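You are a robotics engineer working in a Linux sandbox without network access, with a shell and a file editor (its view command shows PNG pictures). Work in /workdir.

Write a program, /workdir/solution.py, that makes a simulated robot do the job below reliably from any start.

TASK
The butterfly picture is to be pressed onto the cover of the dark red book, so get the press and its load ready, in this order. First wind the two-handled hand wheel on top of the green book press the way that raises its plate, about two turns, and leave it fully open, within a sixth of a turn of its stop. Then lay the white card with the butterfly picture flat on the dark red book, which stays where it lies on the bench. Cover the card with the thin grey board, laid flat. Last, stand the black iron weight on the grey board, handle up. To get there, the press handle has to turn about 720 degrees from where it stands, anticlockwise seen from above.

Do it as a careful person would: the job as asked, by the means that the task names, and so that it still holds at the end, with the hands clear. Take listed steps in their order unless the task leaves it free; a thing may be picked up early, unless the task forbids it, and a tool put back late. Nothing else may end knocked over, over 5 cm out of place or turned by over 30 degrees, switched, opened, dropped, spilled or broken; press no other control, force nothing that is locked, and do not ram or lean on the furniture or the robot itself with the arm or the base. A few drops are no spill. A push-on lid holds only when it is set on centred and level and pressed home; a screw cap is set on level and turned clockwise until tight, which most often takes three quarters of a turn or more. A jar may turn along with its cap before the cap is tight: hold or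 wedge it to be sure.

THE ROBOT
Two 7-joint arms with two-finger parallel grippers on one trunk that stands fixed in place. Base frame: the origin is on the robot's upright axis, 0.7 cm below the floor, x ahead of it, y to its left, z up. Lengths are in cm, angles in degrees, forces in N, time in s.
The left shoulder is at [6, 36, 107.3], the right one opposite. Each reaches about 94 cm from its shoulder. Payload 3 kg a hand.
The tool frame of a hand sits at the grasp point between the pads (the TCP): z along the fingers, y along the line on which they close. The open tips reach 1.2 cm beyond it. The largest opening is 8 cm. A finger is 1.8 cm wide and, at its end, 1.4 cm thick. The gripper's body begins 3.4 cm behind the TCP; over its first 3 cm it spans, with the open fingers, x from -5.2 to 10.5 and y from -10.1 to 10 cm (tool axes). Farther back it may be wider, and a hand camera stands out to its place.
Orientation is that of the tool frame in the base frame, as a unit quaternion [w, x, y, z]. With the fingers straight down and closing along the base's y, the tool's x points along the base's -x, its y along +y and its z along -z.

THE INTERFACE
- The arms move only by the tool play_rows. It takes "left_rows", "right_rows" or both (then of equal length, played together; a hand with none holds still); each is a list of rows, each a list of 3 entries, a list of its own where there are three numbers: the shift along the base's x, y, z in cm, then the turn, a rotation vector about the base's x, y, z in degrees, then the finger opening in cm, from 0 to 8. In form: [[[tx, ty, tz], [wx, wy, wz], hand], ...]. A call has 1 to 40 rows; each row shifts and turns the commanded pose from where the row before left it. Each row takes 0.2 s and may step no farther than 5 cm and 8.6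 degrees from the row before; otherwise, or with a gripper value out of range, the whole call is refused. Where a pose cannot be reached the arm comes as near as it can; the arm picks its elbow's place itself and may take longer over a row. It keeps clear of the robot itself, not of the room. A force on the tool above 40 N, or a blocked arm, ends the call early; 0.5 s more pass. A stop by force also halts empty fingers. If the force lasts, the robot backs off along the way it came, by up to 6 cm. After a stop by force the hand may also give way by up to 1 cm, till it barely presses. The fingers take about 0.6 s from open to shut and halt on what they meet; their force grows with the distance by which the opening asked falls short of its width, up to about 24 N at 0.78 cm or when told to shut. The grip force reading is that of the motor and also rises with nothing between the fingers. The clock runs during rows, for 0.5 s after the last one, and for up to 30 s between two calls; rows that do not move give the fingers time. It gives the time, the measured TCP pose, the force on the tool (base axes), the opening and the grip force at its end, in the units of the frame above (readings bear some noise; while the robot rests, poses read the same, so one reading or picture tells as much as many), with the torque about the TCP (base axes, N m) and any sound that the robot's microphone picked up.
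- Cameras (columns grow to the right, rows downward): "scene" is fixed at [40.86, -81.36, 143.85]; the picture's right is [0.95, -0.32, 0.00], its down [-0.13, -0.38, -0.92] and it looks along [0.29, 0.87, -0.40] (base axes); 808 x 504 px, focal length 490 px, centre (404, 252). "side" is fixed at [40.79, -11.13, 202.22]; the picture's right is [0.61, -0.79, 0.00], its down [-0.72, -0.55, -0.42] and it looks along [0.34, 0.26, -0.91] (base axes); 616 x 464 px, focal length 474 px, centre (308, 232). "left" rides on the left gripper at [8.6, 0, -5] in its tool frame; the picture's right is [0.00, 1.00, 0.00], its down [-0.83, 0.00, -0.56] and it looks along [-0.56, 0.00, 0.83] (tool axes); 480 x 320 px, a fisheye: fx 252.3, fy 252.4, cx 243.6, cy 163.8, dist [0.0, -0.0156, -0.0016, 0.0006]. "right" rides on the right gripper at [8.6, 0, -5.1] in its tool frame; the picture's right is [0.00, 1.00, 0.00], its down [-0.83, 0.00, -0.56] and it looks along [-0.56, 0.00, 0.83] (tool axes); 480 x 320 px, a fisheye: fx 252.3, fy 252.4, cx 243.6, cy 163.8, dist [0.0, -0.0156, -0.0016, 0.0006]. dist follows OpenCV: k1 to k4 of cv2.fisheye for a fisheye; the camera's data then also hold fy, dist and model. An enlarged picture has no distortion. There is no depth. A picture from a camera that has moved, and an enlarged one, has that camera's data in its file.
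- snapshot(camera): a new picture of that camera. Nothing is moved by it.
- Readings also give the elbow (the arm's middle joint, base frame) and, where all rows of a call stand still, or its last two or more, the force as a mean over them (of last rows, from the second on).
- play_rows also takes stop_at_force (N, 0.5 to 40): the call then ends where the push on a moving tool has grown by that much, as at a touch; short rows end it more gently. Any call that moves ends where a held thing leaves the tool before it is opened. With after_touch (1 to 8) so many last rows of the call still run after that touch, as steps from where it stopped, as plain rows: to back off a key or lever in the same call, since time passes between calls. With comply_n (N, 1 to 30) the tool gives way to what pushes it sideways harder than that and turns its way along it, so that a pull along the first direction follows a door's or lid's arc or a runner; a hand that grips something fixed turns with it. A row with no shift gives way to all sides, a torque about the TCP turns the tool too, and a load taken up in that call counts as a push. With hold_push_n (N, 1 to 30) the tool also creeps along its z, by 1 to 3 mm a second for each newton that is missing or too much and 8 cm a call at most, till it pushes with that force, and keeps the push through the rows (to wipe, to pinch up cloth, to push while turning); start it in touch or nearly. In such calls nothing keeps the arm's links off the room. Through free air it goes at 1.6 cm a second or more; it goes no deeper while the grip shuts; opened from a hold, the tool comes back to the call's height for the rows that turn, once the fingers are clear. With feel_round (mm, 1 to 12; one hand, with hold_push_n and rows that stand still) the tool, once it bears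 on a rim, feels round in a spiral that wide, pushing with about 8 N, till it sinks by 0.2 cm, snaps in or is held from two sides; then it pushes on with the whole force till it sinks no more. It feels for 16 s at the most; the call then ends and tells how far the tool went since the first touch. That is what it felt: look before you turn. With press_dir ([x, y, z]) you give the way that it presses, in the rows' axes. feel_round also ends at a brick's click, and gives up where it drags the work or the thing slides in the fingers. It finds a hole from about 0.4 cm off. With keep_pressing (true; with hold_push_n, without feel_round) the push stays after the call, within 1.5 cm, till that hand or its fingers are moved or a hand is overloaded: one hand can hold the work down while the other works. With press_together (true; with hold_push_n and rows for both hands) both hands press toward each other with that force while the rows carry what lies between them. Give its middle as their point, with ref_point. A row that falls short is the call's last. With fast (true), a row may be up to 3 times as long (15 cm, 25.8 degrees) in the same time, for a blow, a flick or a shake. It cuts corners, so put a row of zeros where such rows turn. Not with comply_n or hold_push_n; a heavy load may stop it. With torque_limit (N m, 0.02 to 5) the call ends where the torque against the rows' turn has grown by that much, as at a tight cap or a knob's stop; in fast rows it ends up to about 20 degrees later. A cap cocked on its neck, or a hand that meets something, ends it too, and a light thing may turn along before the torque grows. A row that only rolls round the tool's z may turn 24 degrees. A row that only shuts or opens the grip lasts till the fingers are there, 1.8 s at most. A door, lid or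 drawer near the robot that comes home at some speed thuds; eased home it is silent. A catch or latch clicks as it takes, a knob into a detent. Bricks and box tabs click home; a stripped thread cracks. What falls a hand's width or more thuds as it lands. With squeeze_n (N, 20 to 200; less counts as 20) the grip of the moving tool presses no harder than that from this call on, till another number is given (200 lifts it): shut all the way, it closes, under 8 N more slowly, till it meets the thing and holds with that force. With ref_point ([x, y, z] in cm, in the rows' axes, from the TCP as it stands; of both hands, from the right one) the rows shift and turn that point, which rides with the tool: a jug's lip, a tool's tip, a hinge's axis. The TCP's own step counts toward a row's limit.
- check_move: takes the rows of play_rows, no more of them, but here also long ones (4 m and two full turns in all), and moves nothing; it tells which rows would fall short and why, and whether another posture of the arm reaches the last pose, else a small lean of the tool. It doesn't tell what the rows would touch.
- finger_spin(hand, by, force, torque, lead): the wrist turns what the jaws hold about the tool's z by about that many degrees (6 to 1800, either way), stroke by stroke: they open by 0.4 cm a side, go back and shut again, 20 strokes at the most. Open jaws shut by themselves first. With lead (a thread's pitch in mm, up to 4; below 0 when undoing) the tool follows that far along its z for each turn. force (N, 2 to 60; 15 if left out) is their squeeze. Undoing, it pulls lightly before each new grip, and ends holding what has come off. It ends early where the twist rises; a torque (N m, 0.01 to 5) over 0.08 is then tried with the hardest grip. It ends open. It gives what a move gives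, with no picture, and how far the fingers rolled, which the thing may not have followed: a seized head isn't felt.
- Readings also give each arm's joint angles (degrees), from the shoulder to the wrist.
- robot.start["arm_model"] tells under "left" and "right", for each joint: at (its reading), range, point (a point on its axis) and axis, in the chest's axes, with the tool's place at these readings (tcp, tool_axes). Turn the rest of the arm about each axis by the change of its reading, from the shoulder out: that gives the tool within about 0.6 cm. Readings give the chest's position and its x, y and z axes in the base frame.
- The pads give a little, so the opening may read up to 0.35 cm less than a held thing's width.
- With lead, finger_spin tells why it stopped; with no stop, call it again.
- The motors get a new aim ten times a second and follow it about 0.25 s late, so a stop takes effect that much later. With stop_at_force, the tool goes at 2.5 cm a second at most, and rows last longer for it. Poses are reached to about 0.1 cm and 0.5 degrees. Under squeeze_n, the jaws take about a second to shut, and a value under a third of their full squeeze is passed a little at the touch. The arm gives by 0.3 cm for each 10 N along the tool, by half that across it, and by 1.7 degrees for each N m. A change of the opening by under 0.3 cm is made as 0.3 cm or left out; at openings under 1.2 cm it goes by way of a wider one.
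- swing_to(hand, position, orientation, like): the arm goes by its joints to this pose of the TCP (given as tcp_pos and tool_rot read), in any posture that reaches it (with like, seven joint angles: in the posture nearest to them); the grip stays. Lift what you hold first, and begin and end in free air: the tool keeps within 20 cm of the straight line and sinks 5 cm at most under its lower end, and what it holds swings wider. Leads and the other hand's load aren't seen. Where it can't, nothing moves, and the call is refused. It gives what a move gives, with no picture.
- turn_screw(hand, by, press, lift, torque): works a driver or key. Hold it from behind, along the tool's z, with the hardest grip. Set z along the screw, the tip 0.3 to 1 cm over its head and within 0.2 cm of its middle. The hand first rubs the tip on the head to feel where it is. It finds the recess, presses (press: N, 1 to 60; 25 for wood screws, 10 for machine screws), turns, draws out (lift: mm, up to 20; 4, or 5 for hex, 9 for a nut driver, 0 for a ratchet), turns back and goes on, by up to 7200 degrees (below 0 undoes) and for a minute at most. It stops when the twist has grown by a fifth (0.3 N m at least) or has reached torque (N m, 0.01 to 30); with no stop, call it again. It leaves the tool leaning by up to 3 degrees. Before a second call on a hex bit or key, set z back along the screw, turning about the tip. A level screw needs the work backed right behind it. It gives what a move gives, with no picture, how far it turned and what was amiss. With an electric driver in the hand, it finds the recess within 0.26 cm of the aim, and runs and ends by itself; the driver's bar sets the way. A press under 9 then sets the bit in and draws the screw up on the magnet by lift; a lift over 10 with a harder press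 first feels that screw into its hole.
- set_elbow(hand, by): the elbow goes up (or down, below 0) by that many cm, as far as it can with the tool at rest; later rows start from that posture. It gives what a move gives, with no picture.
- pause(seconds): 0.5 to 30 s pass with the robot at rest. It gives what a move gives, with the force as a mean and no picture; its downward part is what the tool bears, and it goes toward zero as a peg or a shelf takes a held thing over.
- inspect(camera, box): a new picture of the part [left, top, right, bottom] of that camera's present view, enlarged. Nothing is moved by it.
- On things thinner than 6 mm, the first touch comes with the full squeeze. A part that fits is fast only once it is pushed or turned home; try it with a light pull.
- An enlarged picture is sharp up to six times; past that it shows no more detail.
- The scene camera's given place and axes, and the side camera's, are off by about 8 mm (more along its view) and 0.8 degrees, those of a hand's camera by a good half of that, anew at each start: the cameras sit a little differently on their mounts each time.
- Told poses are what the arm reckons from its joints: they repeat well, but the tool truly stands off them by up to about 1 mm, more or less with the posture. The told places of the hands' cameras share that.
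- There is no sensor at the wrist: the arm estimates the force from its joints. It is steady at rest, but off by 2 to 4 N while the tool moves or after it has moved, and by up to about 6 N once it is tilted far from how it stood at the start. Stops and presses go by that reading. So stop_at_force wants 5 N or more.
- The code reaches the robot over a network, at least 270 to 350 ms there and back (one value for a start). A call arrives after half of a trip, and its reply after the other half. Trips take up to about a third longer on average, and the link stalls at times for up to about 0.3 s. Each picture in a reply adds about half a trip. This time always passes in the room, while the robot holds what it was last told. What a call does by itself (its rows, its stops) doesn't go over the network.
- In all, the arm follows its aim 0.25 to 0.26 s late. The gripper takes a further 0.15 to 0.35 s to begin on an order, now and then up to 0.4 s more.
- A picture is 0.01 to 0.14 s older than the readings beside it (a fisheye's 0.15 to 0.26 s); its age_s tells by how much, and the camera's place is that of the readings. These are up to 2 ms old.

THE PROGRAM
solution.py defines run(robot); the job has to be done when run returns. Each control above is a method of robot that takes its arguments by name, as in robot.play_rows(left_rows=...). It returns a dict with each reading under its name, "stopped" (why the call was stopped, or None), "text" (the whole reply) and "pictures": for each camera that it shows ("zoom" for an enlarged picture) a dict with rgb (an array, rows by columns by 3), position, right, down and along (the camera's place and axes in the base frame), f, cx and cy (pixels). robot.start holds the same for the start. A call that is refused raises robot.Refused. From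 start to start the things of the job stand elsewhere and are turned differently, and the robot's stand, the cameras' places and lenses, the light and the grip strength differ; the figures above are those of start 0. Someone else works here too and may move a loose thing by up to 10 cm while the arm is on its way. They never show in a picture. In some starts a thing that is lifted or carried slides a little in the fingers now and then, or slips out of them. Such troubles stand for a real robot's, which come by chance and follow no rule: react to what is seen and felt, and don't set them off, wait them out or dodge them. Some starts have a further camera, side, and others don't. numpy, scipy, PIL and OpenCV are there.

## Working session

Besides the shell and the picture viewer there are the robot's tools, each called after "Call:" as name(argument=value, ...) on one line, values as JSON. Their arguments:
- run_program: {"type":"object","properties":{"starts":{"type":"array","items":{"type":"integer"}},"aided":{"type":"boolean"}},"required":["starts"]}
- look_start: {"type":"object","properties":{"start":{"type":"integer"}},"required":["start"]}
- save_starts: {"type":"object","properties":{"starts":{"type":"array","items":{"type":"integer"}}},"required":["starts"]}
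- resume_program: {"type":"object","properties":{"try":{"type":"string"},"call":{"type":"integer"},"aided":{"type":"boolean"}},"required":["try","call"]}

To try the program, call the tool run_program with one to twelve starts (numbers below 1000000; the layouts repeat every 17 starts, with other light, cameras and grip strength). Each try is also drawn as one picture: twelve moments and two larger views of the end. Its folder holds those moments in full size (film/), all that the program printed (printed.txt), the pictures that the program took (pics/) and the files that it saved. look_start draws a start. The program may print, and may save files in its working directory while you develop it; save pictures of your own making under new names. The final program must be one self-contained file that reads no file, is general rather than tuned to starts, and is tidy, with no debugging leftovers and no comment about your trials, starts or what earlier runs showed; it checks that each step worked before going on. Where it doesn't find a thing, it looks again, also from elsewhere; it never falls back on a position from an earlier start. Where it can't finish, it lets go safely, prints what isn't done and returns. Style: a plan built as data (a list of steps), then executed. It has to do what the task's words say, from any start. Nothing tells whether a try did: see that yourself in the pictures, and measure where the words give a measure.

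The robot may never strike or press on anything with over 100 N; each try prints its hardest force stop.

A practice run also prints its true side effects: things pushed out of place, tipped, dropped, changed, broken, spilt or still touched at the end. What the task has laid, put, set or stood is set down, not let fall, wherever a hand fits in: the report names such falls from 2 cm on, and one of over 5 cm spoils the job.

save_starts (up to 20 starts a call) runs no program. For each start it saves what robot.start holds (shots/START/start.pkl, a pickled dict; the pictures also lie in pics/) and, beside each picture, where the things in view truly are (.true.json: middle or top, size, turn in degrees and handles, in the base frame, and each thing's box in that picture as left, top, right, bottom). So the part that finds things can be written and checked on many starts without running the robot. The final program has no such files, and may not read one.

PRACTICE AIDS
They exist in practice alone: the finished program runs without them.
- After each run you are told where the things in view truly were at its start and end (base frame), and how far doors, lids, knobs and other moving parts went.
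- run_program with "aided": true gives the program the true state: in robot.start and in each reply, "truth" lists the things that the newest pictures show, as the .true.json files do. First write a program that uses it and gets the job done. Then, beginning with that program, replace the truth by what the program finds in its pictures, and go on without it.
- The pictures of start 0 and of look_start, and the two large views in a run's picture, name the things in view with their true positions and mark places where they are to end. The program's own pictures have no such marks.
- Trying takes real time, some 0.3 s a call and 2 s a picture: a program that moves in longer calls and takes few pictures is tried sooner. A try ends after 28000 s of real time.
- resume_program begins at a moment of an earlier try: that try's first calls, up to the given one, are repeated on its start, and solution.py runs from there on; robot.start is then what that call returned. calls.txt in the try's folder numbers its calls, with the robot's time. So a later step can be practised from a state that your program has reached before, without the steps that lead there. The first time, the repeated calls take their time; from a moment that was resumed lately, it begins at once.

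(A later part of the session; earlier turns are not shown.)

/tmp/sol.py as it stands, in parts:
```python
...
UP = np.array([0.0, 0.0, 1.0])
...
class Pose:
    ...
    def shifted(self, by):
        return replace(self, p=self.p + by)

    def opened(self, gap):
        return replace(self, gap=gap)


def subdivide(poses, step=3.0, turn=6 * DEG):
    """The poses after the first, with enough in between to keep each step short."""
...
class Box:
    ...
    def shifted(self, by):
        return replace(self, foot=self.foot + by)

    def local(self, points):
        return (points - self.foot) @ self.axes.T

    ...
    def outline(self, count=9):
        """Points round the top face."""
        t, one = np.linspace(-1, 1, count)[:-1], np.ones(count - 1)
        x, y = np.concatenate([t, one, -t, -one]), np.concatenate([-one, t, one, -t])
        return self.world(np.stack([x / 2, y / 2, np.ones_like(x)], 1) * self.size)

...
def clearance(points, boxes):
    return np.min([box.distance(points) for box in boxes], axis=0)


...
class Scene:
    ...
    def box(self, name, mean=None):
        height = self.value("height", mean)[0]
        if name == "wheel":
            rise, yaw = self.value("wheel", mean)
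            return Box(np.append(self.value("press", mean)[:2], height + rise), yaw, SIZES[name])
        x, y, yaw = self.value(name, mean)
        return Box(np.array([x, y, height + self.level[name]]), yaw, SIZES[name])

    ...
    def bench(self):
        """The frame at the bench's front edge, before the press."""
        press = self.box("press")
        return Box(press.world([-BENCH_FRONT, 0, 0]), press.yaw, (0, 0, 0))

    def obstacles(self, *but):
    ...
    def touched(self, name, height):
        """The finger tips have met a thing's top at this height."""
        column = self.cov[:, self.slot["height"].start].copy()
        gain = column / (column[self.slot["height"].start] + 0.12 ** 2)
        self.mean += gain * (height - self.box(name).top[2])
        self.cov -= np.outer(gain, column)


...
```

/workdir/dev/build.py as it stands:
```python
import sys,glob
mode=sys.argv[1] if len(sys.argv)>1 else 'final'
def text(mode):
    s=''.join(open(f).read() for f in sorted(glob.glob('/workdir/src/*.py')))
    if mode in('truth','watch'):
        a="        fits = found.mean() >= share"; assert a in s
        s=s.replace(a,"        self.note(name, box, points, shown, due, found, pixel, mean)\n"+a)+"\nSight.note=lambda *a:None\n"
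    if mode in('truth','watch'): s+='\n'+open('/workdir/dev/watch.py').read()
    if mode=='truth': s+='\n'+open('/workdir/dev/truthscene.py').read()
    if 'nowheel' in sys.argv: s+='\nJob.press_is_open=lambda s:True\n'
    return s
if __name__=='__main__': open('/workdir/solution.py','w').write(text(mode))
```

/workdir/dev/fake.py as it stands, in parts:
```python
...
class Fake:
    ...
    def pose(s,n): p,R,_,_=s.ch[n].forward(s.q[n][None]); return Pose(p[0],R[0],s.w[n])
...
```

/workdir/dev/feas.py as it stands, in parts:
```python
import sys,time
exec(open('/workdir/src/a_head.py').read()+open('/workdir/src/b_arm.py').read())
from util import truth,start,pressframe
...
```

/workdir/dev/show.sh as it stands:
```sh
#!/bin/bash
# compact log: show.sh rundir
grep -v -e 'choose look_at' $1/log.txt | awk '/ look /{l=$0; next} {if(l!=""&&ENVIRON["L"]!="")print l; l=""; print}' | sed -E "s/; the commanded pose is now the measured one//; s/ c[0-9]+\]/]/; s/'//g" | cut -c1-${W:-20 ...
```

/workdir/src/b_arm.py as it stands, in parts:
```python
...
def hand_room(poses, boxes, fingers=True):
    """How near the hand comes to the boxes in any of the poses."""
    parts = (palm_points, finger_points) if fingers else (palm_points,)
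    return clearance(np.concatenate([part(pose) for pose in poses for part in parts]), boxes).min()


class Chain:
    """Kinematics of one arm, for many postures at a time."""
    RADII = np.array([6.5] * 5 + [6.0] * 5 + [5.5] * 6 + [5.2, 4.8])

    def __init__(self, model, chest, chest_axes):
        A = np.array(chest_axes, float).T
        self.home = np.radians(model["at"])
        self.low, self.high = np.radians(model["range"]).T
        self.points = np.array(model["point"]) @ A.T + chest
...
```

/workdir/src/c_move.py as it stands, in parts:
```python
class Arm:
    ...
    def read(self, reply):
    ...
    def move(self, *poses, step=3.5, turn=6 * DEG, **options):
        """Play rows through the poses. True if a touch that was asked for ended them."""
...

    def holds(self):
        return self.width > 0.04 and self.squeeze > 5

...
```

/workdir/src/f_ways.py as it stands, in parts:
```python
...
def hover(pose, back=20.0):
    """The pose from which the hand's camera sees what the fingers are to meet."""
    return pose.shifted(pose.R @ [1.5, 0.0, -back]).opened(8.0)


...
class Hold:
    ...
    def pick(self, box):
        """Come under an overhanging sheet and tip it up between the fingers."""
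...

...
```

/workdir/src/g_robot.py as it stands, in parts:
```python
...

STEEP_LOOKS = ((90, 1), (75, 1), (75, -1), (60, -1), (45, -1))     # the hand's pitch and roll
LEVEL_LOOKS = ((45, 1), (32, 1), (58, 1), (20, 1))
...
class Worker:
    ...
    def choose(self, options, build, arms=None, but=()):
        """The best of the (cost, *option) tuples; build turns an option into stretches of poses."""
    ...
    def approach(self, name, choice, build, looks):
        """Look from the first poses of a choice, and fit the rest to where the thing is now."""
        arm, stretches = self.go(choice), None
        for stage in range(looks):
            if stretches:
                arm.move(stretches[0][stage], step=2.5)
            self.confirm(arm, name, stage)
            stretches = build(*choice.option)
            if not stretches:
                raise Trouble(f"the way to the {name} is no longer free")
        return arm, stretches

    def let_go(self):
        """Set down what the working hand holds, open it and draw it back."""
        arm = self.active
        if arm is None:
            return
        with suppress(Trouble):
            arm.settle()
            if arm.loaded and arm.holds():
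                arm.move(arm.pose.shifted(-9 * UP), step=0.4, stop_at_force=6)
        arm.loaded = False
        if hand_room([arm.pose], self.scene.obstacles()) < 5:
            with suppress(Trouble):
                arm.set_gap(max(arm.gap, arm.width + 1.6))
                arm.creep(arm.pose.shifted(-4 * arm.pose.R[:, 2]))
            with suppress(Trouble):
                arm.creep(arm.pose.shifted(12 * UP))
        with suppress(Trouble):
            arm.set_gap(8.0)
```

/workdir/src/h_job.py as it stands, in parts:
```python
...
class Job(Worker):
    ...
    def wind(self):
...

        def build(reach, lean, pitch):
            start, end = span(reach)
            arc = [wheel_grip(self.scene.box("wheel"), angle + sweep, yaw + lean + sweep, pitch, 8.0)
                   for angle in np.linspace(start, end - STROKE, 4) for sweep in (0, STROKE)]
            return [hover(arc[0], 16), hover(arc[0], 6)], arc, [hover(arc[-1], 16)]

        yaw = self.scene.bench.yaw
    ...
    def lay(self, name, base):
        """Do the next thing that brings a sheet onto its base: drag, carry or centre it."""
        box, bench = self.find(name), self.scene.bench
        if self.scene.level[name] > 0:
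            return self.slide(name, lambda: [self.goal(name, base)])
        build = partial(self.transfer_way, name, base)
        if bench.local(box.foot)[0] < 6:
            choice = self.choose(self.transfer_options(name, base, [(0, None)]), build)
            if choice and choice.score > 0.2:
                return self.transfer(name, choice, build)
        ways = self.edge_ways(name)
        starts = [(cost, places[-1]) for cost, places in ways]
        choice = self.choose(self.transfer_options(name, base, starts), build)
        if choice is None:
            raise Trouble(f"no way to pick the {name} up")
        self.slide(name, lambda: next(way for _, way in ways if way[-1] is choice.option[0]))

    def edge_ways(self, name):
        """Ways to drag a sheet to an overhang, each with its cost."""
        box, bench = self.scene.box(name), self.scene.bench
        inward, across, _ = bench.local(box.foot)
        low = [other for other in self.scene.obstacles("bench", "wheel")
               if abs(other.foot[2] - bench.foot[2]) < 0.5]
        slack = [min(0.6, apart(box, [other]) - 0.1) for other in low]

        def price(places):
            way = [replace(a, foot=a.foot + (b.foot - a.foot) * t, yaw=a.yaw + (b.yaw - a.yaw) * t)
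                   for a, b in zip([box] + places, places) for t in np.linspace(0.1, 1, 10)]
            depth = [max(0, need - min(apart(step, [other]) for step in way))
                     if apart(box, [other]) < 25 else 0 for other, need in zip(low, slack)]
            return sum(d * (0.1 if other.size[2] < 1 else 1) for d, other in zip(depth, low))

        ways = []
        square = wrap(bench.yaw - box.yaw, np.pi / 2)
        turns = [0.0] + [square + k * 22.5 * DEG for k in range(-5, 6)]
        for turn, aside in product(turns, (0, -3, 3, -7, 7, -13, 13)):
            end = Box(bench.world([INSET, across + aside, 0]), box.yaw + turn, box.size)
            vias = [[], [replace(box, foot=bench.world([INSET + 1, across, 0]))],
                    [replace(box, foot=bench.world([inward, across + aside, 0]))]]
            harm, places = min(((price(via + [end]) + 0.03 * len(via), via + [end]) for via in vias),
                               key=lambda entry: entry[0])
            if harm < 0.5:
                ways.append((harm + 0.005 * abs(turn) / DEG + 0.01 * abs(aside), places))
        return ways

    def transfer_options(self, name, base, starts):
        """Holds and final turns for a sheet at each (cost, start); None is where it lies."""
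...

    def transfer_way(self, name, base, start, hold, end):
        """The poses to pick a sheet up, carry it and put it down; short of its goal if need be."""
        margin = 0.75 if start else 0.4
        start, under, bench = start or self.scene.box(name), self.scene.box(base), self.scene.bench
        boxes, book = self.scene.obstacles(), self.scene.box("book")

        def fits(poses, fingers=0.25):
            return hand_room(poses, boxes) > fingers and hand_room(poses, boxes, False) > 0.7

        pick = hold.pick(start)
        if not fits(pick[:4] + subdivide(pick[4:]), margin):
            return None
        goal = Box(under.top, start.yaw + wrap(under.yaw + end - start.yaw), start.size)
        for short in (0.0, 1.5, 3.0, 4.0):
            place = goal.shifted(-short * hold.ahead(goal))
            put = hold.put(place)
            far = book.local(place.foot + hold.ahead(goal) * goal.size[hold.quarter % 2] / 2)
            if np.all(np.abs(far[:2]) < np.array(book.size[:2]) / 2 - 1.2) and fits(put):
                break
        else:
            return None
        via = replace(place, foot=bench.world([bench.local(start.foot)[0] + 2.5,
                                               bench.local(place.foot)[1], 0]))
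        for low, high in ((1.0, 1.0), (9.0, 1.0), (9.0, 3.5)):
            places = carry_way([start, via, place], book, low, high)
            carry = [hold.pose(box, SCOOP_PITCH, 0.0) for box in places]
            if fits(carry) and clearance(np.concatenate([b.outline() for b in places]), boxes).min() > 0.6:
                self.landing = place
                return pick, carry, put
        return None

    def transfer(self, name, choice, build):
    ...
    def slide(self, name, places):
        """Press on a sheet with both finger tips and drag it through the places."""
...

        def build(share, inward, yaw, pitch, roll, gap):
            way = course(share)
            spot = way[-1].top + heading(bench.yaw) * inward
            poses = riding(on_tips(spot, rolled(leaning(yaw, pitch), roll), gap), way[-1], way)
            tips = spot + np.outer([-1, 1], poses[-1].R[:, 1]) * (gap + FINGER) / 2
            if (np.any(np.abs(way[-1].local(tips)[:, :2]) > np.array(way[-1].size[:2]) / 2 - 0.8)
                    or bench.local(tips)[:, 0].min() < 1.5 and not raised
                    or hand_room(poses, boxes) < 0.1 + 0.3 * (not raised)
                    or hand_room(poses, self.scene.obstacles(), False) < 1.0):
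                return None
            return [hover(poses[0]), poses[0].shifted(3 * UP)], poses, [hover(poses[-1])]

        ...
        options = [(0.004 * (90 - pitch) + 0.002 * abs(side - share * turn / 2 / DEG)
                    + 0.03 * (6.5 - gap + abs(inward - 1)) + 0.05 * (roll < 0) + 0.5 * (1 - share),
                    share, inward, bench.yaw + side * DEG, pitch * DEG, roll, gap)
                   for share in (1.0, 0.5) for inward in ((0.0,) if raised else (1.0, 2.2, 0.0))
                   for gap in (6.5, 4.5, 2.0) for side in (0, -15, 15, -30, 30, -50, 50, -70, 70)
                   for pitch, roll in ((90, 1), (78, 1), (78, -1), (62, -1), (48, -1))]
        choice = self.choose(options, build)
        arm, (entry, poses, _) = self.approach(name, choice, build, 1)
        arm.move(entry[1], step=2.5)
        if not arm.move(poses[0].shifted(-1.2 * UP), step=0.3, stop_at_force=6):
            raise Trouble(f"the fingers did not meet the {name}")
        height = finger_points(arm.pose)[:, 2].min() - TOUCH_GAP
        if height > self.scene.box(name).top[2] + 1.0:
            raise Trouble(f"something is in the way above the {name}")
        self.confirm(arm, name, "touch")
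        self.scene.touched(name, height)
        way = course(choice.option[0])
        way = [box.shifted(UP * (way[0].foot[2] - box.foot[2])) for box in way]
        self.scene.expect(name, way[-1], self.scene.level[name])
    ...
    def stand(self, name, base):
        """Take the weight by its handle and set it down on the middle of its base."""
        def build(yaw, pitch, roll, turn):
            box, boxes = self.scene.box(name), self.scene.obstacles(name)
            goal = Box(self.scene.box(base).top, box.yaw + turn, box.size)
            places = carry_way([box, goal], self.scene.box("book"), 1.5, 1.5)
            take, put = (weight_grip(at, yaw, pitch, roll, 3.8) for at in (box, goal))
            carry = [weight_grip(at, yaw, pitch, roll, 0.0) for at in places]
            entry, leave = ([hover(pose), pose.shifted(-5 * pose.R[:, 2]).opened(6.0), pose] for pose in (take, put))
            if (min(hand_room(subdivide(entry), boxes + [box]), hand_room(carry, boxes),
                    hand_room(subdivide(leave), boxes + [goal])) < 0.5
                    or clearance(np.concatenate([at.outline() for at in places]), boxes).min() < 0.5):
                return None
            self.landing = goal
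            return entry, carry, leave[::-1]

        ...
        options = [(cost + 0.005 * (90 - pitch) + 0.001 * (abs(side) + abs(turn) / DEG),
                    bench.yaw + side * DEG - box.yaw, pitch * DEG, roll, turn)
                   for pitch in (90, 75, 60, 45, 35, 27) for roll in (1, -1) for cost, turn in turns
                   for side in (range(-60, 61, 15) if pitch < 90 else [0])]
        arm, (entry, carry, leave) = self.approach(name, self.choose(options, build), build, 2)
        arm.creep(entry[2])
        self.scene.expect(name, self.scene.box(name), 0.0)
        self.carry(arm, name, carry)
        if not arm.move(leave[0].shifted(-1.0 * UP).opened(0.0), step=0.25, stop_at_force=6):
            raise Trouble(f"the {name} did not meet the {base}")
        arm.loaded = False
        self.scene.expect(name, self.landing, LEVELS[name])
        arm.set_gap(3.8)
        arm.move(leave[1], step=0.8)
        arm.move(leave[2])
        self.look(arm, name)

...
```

```bash
cd /workdir && for s in 14 24 4; do echo == $s; W=170 dev/show.sh runs/019_start$s | grep "\] slide\|dragged\|TRUE" ; done; echo == 25;  L=1 W=200 dev/show.sh runs/019_start25 | grep -v "touched\|choose slide" | sed -n '12,200p' | cut -c1-150 | head -90
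```

```text
== 14
[37 t59] slide card (6.06 -8.12 0.00 89.9) -> (1.90 -8.12 0.00 45.0)
[43 t93]  dragged [2.5 3.1 5. ] z 0.30
[46 t97] slide card (3.89 -7.85 0.00 73.5) -> (1.90 -7.85 0.00 45.0)
[52 t124]  dragged [ 1.8 -0.4  5.5] z 0.29
[55 t128] slide card (2.12 -7.74 0.00 51.2) -> (1.90 -7.74 0.00 45.0)
[61 t144]  dragged [ 2.7 -0.6  6.3] z 0.30
[77 t181] slide card (16.36 -29.43 3.40 -1.5) -> (16.96 -29.21 3.40 -0.1)
[83 t195]  dragged [-1.6 -2.7  5.6] z 0.30
[86 t198] slide board (15.03 -47.69 0.00 -21.7) -> (1.90 -47.69 0.00 -21.7)
[92 t219]  dragged [2.3 4.5 4.5] z 0.30
[106 t258] slide board (17.21 -29.21 3.55 -0.7) -> (16.82 -29.28 3.55 -1.0)
[112 t272]  dragged [1.9 1.5 3.6] z 0.31
[132 t315] TRUE card[0.21 0.08 3.4 ]-1/0 board[0.07 0.07 0.2 ]0/0 weight[-0.06 -0.22  0.2 ]0/0 wheel 720.0
== 24
[38 t64] slide card (6.10 -8.35 0.00 90.0) -> (1.90 -15.35 0.00 45.0)
[44 t99]  dragged [-3.6 -1.7  8.6] z 0.33
[47 t103] slide card (4.38 -11.94 0.00 71.3) -> (2.90 -11.94 0.00 71.3) (1.90 -14.94 0.00 45.0)
[53 t130]  dragged [-0.6  0.9  8.8] z 0.34
[56 t133] slide card (2.00 -14.98 0.00 48.1) -> (1.90 -14.98 0.00 45.0)
[62 t151]  dragged [ 0.2 -4.1  8.6] z 0.19
[78 t191] slide card (16.32 -29.48 3.40 -1.1) -> (17.06 -29.32 3.40 0.0)
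[84 t205]  dragged [-3.3 -2.4  7.6] z 0.30
[87 t209] slide board (22.58 -50.05 0.00 -9.7) -> (1.90 -50.05 0.00 -9.7)
[94 t233]  dragged [2.2 3.1 6. ] z 0.31
[108 t272] slide board (17.37 -29.47 3.55 0.1) -> (16.84 -29.48 3.55 -0.7)
[114 t286]  dragged [0.8 1.3 7.2] z 0.29
[133 t325] TRUE card[0.28 0.14 3.4 ]-1/0 board[0.14 0.   0.1 ]1/0 weight[-0.07  0.07  0.3 ]-1/0 wheel 720.0
== 4
[20 t40] slide card (6.08 -8.23 0.00 90.0) -> (1.90 -8.23 0.00 90.0)
[26 t54]  dragged [3.  0.5 5.6] z 0.29
[40 t91] slide card (14.48 -29.20 3.40 -89.9) -> (16.93 -29.22 3.40 -89.9)
[47 t109]  dragged [-4.4  0.6  5.6] z 0.28
[50 t113] slide card (16.19 -29.20 3.40 -89.7) -> (16.94 -29.20 3.40 -90.0)
[56 t124]  dragged [-4.1 -1.4  6. ] z 0.30
[59 t128] slide board (15.64 -48.36 0.00 -82.0) -> (1.90 -48.36 0.00 -82.0)
[65 t148]  dragged [ 2.6 -1.   5.4] z 0.32
[80 t189] slide board (14.66 -29.10 3.55 89.1) -> (16.69 -29.20 3.55 -89.9)
[87 t210]  dragged [-3.5  1.1  5.4] z 0.32
[103 t248] TRUE card[0.4  0.03 3.4 ]-90/0 board[0.  0.  0.2]-1/0 weight[-0.2  -0.02  0.2 ]0/0 wheel 720.0
== 25
[52 t111]  look left book(22.11 -29.38 0.00 9.5)e[-0.14 -0.15 0.01 0.4] card(18.45 -29.95 3.40 -80.8)e[-0.15 0.01 0.01 0.1]
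[52 t111] slide card (18.45 -29.95 3.40 -80.8) -> (22.11 -29.38 3.40 -80.5)
[57 t124]  look left card(18.42 -29.94 3.40 -80.7)e[-0.17 -0.01 0.02 0.3]
[58 t127]  dragged [-1.5 -7.4  6.4] z 0.31
[61 t131]  look left book(22.13 -29.37 0.00 9.4)e[-0.13 -0.12 -0.01 0.3] card(21.45 -29.29 3.40 -80.6)e[-0.20 -0.11 -0.01 0.3] weight(30.90 -42.93 0.0
[61 t131] slide card (21.45 -29.29 3.40 -80.6) -> (22.13 -29.37 3.40 -80.6)
[66 t140]  look left card(21.44 -29.29 3.40 -80.6)e[-0.22 -0.11 -0.01 0.3]
[67 t142]  dragged [-1.9 -7.3  7.1] z 0.30
[72 t149]  look left board(7.26 -49.84 0.00 -13.0)e[0.06 -0.06 -0.03 -0.1] card(22.03 -29.26 3.40 -80.5)e[-0.14 0.05 -0.03 0.4] weight(30.90 -43.00 0.
[72 t149]  choose transfer_way (0.51, left, swing 50, (1.90 -46.84 0.00 -45.0) Hold(q1 a2.5 s-15 r1) 0)
[72 t149] slide board (7.26 -49.84 0.00 -13.0) -> (1.90 -46.84 0.00 -45.0)
[77 t164]  look left
[77 t164]   MISSED board 24
[77 t164] TROUBLE lay the board is not seen where it was
[84 t180]  look left board(12.19 -45.63 0.00 -12.7)e[-0.01 -0.01 -0.03 0.2] card(22.05 -29.21 3.40 -80.5)e[-0.16 0.08 -0.03 0.4] weight(30.91 -43.10 0
[84 t180]  choose transfer_way (0.49, left, swing 108, (1.90 -45.63 0.00 -45.0) Hold(q1 a2.5 s-15 r1) 0)
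[84 t180] slide board (12.19 -45.63 0.00 -12.7) -> (1.90 -45.63 0.00 -45.0)
[89 t197]  look left board(12.12 -45.57 0.00 -12.9)e[-0.18 -0.03 -0.03 0.1]
[90 t204]  dragged [ 3.  -2.9  5.7] z 0.30
[93 t209]  look left board(2.10 -45.69 0.00 -43.7)e[-0.16 0.01 -0.04 0.2]
[93 t209]  choose transfer_way None
[93 t209]  choose transfer_way (0.65, left, swing 102, (1.90 -45.69 0.00 -45.0) Hold(q1 a2.5 s-15 r1) 0)
[93 t209] slide board (2.10 -45.69 0.00 -43.7) -> (1.90 -45.69 0.00 -45.0)
[98 t221]  look left board(2.07 -45.68 0.00 -43.8)e[-0.19 -0.01 -0.05 0.2]
[99 t223]  dragged [ 2.3 -1.   4.5] z 0.30
[102 t228]  look left board(2.04 -45.71 0.00 -43.9)e[-0.08 0.05 -0.06 0.1]
[102 t228]  choose transfer_way None
[102 t228]  choose transfer_way (0.65, left, swing 102, (1.90 -45.71 0.00 -45.0) Hold(q1 a2.5 s-15 r1) 0)
[102 t228] slide board (2.04 -45.71 0.00 -43.9) -> (1.90 -45.71 0.00 -45.0)
[107 t239]  look left board(2.01 -45.70 0.00 -43.8)e[-0.10 0.04 -0.06 0.1]
[108 t241]  dragged [-0.4  0.4  6.9] z 0.29
[111 t246]  look left board(1.97 -45.77 0.00 -44.3)e[-0.08 -0.04 -0.06 0.6]
[111 t246]  choose transfer_way None
[111 t246]  choose transfer_way (0.65, left, swing 102, (1.90 -45.77 0.00 -45.0) Hold(q1 a2.5 s-15 r1) 0)
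[111 t246] slide board (1.97 -45.77 0.00 -44.3) -> (1.90 -45.77 0.00 -45.0)
[116 t258]  look left board(1.95 -45.76 0.00 -44.3)e[-0.10 -0.05 -0.06 0.6]
[117 t260]  dragged [ 0.3 -1.8  4.5] z 0.31
[120 t263]  look left board(1.98 -45.80 0.00 -44.4)e[-0.14 -0.04 -0.07 0.6]
[120 t263]  choose transfer_way None
[120 t263]  choose transfer_way (0.65, left, swing 102, (1.90 -45.80 0.00 -45.0) Hold(q1 a2.5 s-15 r1) 0)
[120 t263] slide board (1.98 -45.80 0.00 -44.4) -> (1.90 -45.80 0.00 -45.0)
[125 t275]  look left board(1.96 -45.78 0.00 -44.4)e[-0.17 -0.05 -0.07 0.6]
[126 t277]  dragged [ 0.  -2.5  6.4] z 0.31
[129 t281]  look left board(1.98 -45.80 0.00 -44.6)e[-0.15 -0.04 -0.08 0.3]
[129 t281]  choose transfer_way (0.66, left, swing 78, None Hold(q1 a2.5 s-15 r1) 0)
[129 t281] transfer board
[133 t287]  look left board(2.02 -45.81 0.00 -44.7)e[-0.11 -0.02 -0.07 0.3]
[133 t287] TROUBLE lay the way to the board is no longer free
[137 t294]  look left board(2.01 -45.80 0.00 -44.7)e[-0.13 -0.02 -0.07 0.2]
[137 t294]  choose transfer_way None
[137 t294]  choose transfer_way (0.82, left, , (1.90 -45.80 0.00 -44.7) Hold(q1 a2.5 s-15 r1) 0)
[137 t294] slide board (2.01 -45.80 0.00 -44.7) -> (1.90 -45.80 0.00 -44.7)
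[142 t307]  look left board(1.99 -45.79 0.00 -44.7)e[-0.14 -0.04 -0.07 0.3]
[143 t309]  dragged [ 0.8 -0.4  6.9] z 0.31
[146 t313]  look left board(1.99 -45.79 0.00 -44.7)e[-0.14 -0.03 -0.08 0.3]
[146 t313]  choose transfer_way None
[146 t313]  choose transfer_way (0.81, left, , (1.90 -45.79 0.00 -44.7) Hold(q1 a2.5 s-15 r1) 0)
[146 t313] slide board (1.99 -45.79 0.00 -44.7) -> (1.90 -45.79 0.00 -44.7)
[151 t324]  look left board(1.96 -45.79 0.00 -44.7)e[-0.16 -0.06 -0.08 0.3]
[152 t326]  dragged [-1.8 -1.8  8.4] z 0.31
[155 t330]  look left board(2.00 -45.81 0.00 -44.7)e[-0.12 -0.04 -0.08 0.3]
[155 t330]  choose transfer_way None
[155 t330]  choose transfer_way (0.81, left, , (1.90 -45.81 0.00 -44.7) Hold(q1 a2.5 s-15 r1) 0)
[155 t330] slide board (2.00 -45.81 0.00 -44.7) -> (1.90 -45.81 0.00 -44.7)
[160 t341]  look left board(1.98 -45.79 0.00 -44.7)e[-0.14 -0.04 -0.08 0.3]
[161 t343]  dragged [ 2.  -1.7  7. ] z 0.31
[164 t347]  look left board(1.98 -45.84 0.00 -44.6)e[-0.10 -0.07 -0.08 0.3]
[164 t347]  choose transfer_way None
[164 t347]  choose transfer_way (0.81, left, , (1.90 -45.84 0.00 -44.6) Hold(q1 a2.5 s-15 r1) 0)
[164 t347] slide board (1.98 -45.84 0.00 -44.6) -> (1.90 -45.84 0.00 -44.6)
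[169 t359]  look left board(1.96 -45.81 0.00 -44.6)e[-0.14 -0.07 -0.08 0.3]
[170 t361]  dragged [-2.3 -0.5  6.2] z 0.31
[173 t365]  look left board(1.99 -45.83 0.00 -44.6)e[-0.11 -0.05 -0.09 0.3]
[173 t365]  choose transfer_way None
[173 t365]  choose transfer_way (0.81, left, , (1.90 -45.83 0.00 -44.6) Hold(q1 a2.5 s-15 r1) 0)
[173 t365] slide board (1.99 -45.83 0.00 -44.6) -> (1.90 -45.83 0.00 -44.6)
[175 t369]  look left board(1.98 -45.83 0.00 -44.7)e[-0.12 -0.06 -0.09 0.3]
[177 t376]   STOP play_rows stopped in row 11 (left hand): the force on the tool passed its limit at 40 N (the readings are from after the stop); the 
[177 t376] TROUBLE lay stopped in row 11 (left hand): the force on the tool passed its limit at 40 N (the readings are from after the stop)
[184 t390]  look left board(1.99 -45.82 0.00 -44.7)e[-0.11 -0.05 -0.09 0.2]
[184 t390]  choose transfer_way (0.83, left, , None Hold(q1 a2.5 s-15 r1) 0)
[184 t390] transfer board
[186 t395]  look left board(2.02 -45.82 0.00 -44.6)e[-0.09 -0.02 -0.08 0.3]
[186 t395] TROUBLE lay the way to the board is no longer free
[190 t402]  look left board(2.01 -45.82 0.00 -44.7)e[-0.09 -0.03 -0.08 0.3]
[190 t402]  choose transfer_way None
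[190 t402]  choose transfer_way (0.82, left, , (1.90 -45.82 0.00 -44.7) Hold(q1 a2.5 s-15 r1) 0)
[190 t402] slide board (2.01 -45.82 0.00 -44.7) -> (1.90 -45.82 0.00 -44.7)
[195 t414]  look left board(2.00 -45.82 0.00 -44.7)e[-0.10 0.06 -0.08 0.3]
[196 t416]  dragged [1.1 0.1 5.6] z 0.31
```

```bash
cd /workdir && python - <<'E'
s=open('src/h_job.py').read()
def rep(a,b):
    global s
    assert s.count(a)==1,(a,s.count(a))
    s=s.replace(a,b)
rep('''        def build(reach, lean, pitch):
''','''        def build(reach, lean, pitch, spare=SPARE):
''')
rep('''            return [hover(arc[0], 16), hover(arc[0], 6)], arc, [hover(arc[-1], 16)]
''','''            if hand_room(arc, self.scene.obstacles("wheel")) < spare:
                return None
            return [hover(arc[0], 16), hover(arc[0], 6)], arc, [hover(arc[-1], 16)]
''')
old=s[s.index("        build = partial(self.transfer_way, name, base)"):s.index("    def edge_ways")]
rep(old,'''        build, here, there = partial(self.transfer_way, name, base), None, None
        if bench.local(box.foot)[0] < 6:
            here = self.choose(self.transfer_options(name, base, [(0, None)]), build)
        if not here or here.score < 0.2:
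            ways = self.edge_ways(name)
            starts = [(cost + 0.2, places[-1]) for cost, places in ways]
            there = self.choose(self.transfer_options(name, base, starts), build)
        if there and not (here and here.score > there.score):
            return self.slide(name, lambda: next(way for _, way in ways if way[-1] is there.option[0]))
        return self.transfer(name, here, build)

''')
rep('''    def transfer_way(self, name, base, start, hold, end):''','''    def transfer_way(self, name, base, start, hold, end, spare=SPARE):''')
rep('''        margin = 0.75 if start else 0.4
''','''        spare += 0.25 * (start is not None)
''')
rep('''        def fits(poses, fingers=0.25):
            return hand_room(poses, boxes) > fingers and hand_room(poses, boxes, False) > 0.7
''','''        def fits(poses, fingers=0.25):
            return hand_room(poses, boxes) > fingers and hand_room(poses, boxes, False) > 0.5 + spare
''')
rep("subdivide(pick[4:]), margin):","subdivide(pick[4:]), 0.3 + spare):")
rep('''            if fits(carry) and clearance(np.concatenate([b.outline() for b in places]), boxes).min() > 0.6:
''','''            if fits(carry) and load_room(places, boxes) > 0.4 + spare:
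''')
rep("def build(share, inward, yaw, pitch, roll, gap):","def build(share, inward, yaw, pitch, roll, gap, spare=SPARE):")
rep('''or hand_room(poses, boxes) < 0.1 + 0.3 * (not raised)
                    or hand_room(poses, self.scene.obstacles(), False) < 1.0):''','''or hand_room(poses, boxes) < (0.1 if raised else 0.25 + spare)
                    or hand_room(poses, self.scene.obstacles(), False) < 0.8 + spare):''')
rep('''            return [hover(poses[0]), poses[0].shifted(3 * UP)], poses, [hover(poses[-1])]''','''            return [hover(poses[0]), poses[0].shifted(3 * UP)], poses, [hover(poses[-1])]''')
rep('''        arm.move(entry[1], step=2.5)
        if not arm.move(poses[0].shifted(-1.2 * UP), step=0.3, stop_at_force=6):
''','''        arm.move(entry[1], step=2.5)
        if not arm.lower(4.2):
''')
rep("def build(yaw, pitch, roll, turn):","def build(yaw, pitch, roll, turn, spare=SPARE):")
rep('''            if (min(hand_room(subdivide(entry), boxes + [box]), hand_room(carry, boxes),
                    hand_room(subdivide(leave), boxes + [goal])) < 0.5
                    or clearance(np.concatenate([at.outline() for at in places]), boxes).min() < 0.5):
''','''            if min(hand_room(subdivide(entry), boxes + [box]), hand_room(carry, boxes),
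                   hand_room(subdivide(leave), boxes + [goal]), load_room(places, boxes)) < 0.35 + spare:
''')
rep('''        if not arm.move(leave[0].shifted(-1.0 * UP).opened(0.0), step=0.25, stop_at_force=6):
''','''        if not arm.lower(arm.pose.p[2] - leave[0].p[2] + 1.0):
''')
open('src/h_job.py','w').write(s)
s=open('src/c_move.py').read()
rep('''    def holds(self):''','''    def lower(self, depth):
        """Sink very slowly by at most this much. True if something was touched."""
        return self.move(self.pose.shifted(-depth * UP), step=0.15, stop_at_force=6)

    def holds(self):''')
open('src/c_move.py','w').write(s)
s=open('src/g_robot.py').read()
rep("arm.move(arm.pose.shifted(-9 * UP), step=0.4, stop_at_force=6)","arm.lower(9.0)")
rep("stretches = build(*choice.option)","stretches = build(*choice.option, spare=0.0)")
rep("STEEP_LOOKS = ","SPARE = 0.18                # room that a choice leaves for what a closer look may show\nSTEEP_LOOKS = ")
open('src/g_robot.py','w').write(s)
s=open('src/b_arm.py').read()
rep('''class Chain:''','''def load_room(places, boxes):
    """How near a load comes to the boxes in any of its places."""
    return clearance(np.concatenate([place.outline() for place in places]), boxes).min()


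class Chain:''')
open('src/b_arm.py','w').write(s)
E
export OMP_NUM_THREADS=1; python dev/build.py watch; cd dev; (python fake.py 0 0 1 2 3 4 5 6 7 9 > /tmp/fa.txt 2>&1 & python fake.py 0 8 10 11 12 13 14 15 16 > /tmp/fb.txt 2>&1; wait); cat /tmp/fa.txt /tmp/fb.txt | cut -c1-220
```

```text
0 cpu 10 t 477 calls 225 slides 4 swings 4 miss 0 min score 0.7 []
1 cpu 17 t 501 calls 233 slides 4 swings 7 miss 0 min score 0.2 []
2 cpu 19 t 487 calls 229 slides 3 swings 7 miss 0 min score 0.21 []
3 cpu 18 t 502 calls 234 slides 4 swings 7 miss 0 min score 0.4 []
4 cpu 11 t 489 calls 227 slides 4 swings 4 miss 0 min score 0.72 []
5 cpu 10 t 486 calls 231 slides 4 swings 6 miss 0 min score 0.64 []
6 cpu 10 t 483 calls 226 slides 4 swings 4 miss 0 min score 0.73 []
7 cpu 35 t 536 calls 250 slides 5 swings 12 miss 0 min score 0.01 []
9 cpu 15 t 473 calls 224 slides 4 swings 4 miss 0 min score 0.48 []
8 cpu 24 t 501 calls 237 slides 4 swings 11 miss 0 min score -0.16 []
10 cpu 19 t 511 calls 238 slides 4 swings 8 miss 0 min score 0.34 []
11 cpu 12 t 488 calls 229 slides 4 swings 6 miss 0 min score 0.52 []
12 cpu 11 t 484 calls 227 slides 4 swings 4 miss 0 min score 0.4 []
13 cpu 12 t 470 calls 222 slides 4 swings 5 miss 0 min score 0.27 []
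14 cpu 31 t 513 calls 241 slides 5 swings 12 miss 0 min score 0.0 []
15 cpu 18 t 474 calls 225 slides 4 swings 6 miss 0 min score 0.25 []
16 cpu 19 t 485 calls 225 slides 4 swings 4 miss 0 min score 0.33 []
```

```bash
cd /workdir/dev; export OMP_NUM_THREADS=1; nohup sh -c 'for s in 1 2 3; do python fake.py $s 0 1 2 3 4 5 6 7 8 9 10 11 12 13 14 15 16; done' > /tmp/fj.txt 2>&1 &
echo started
```

```text
started
```

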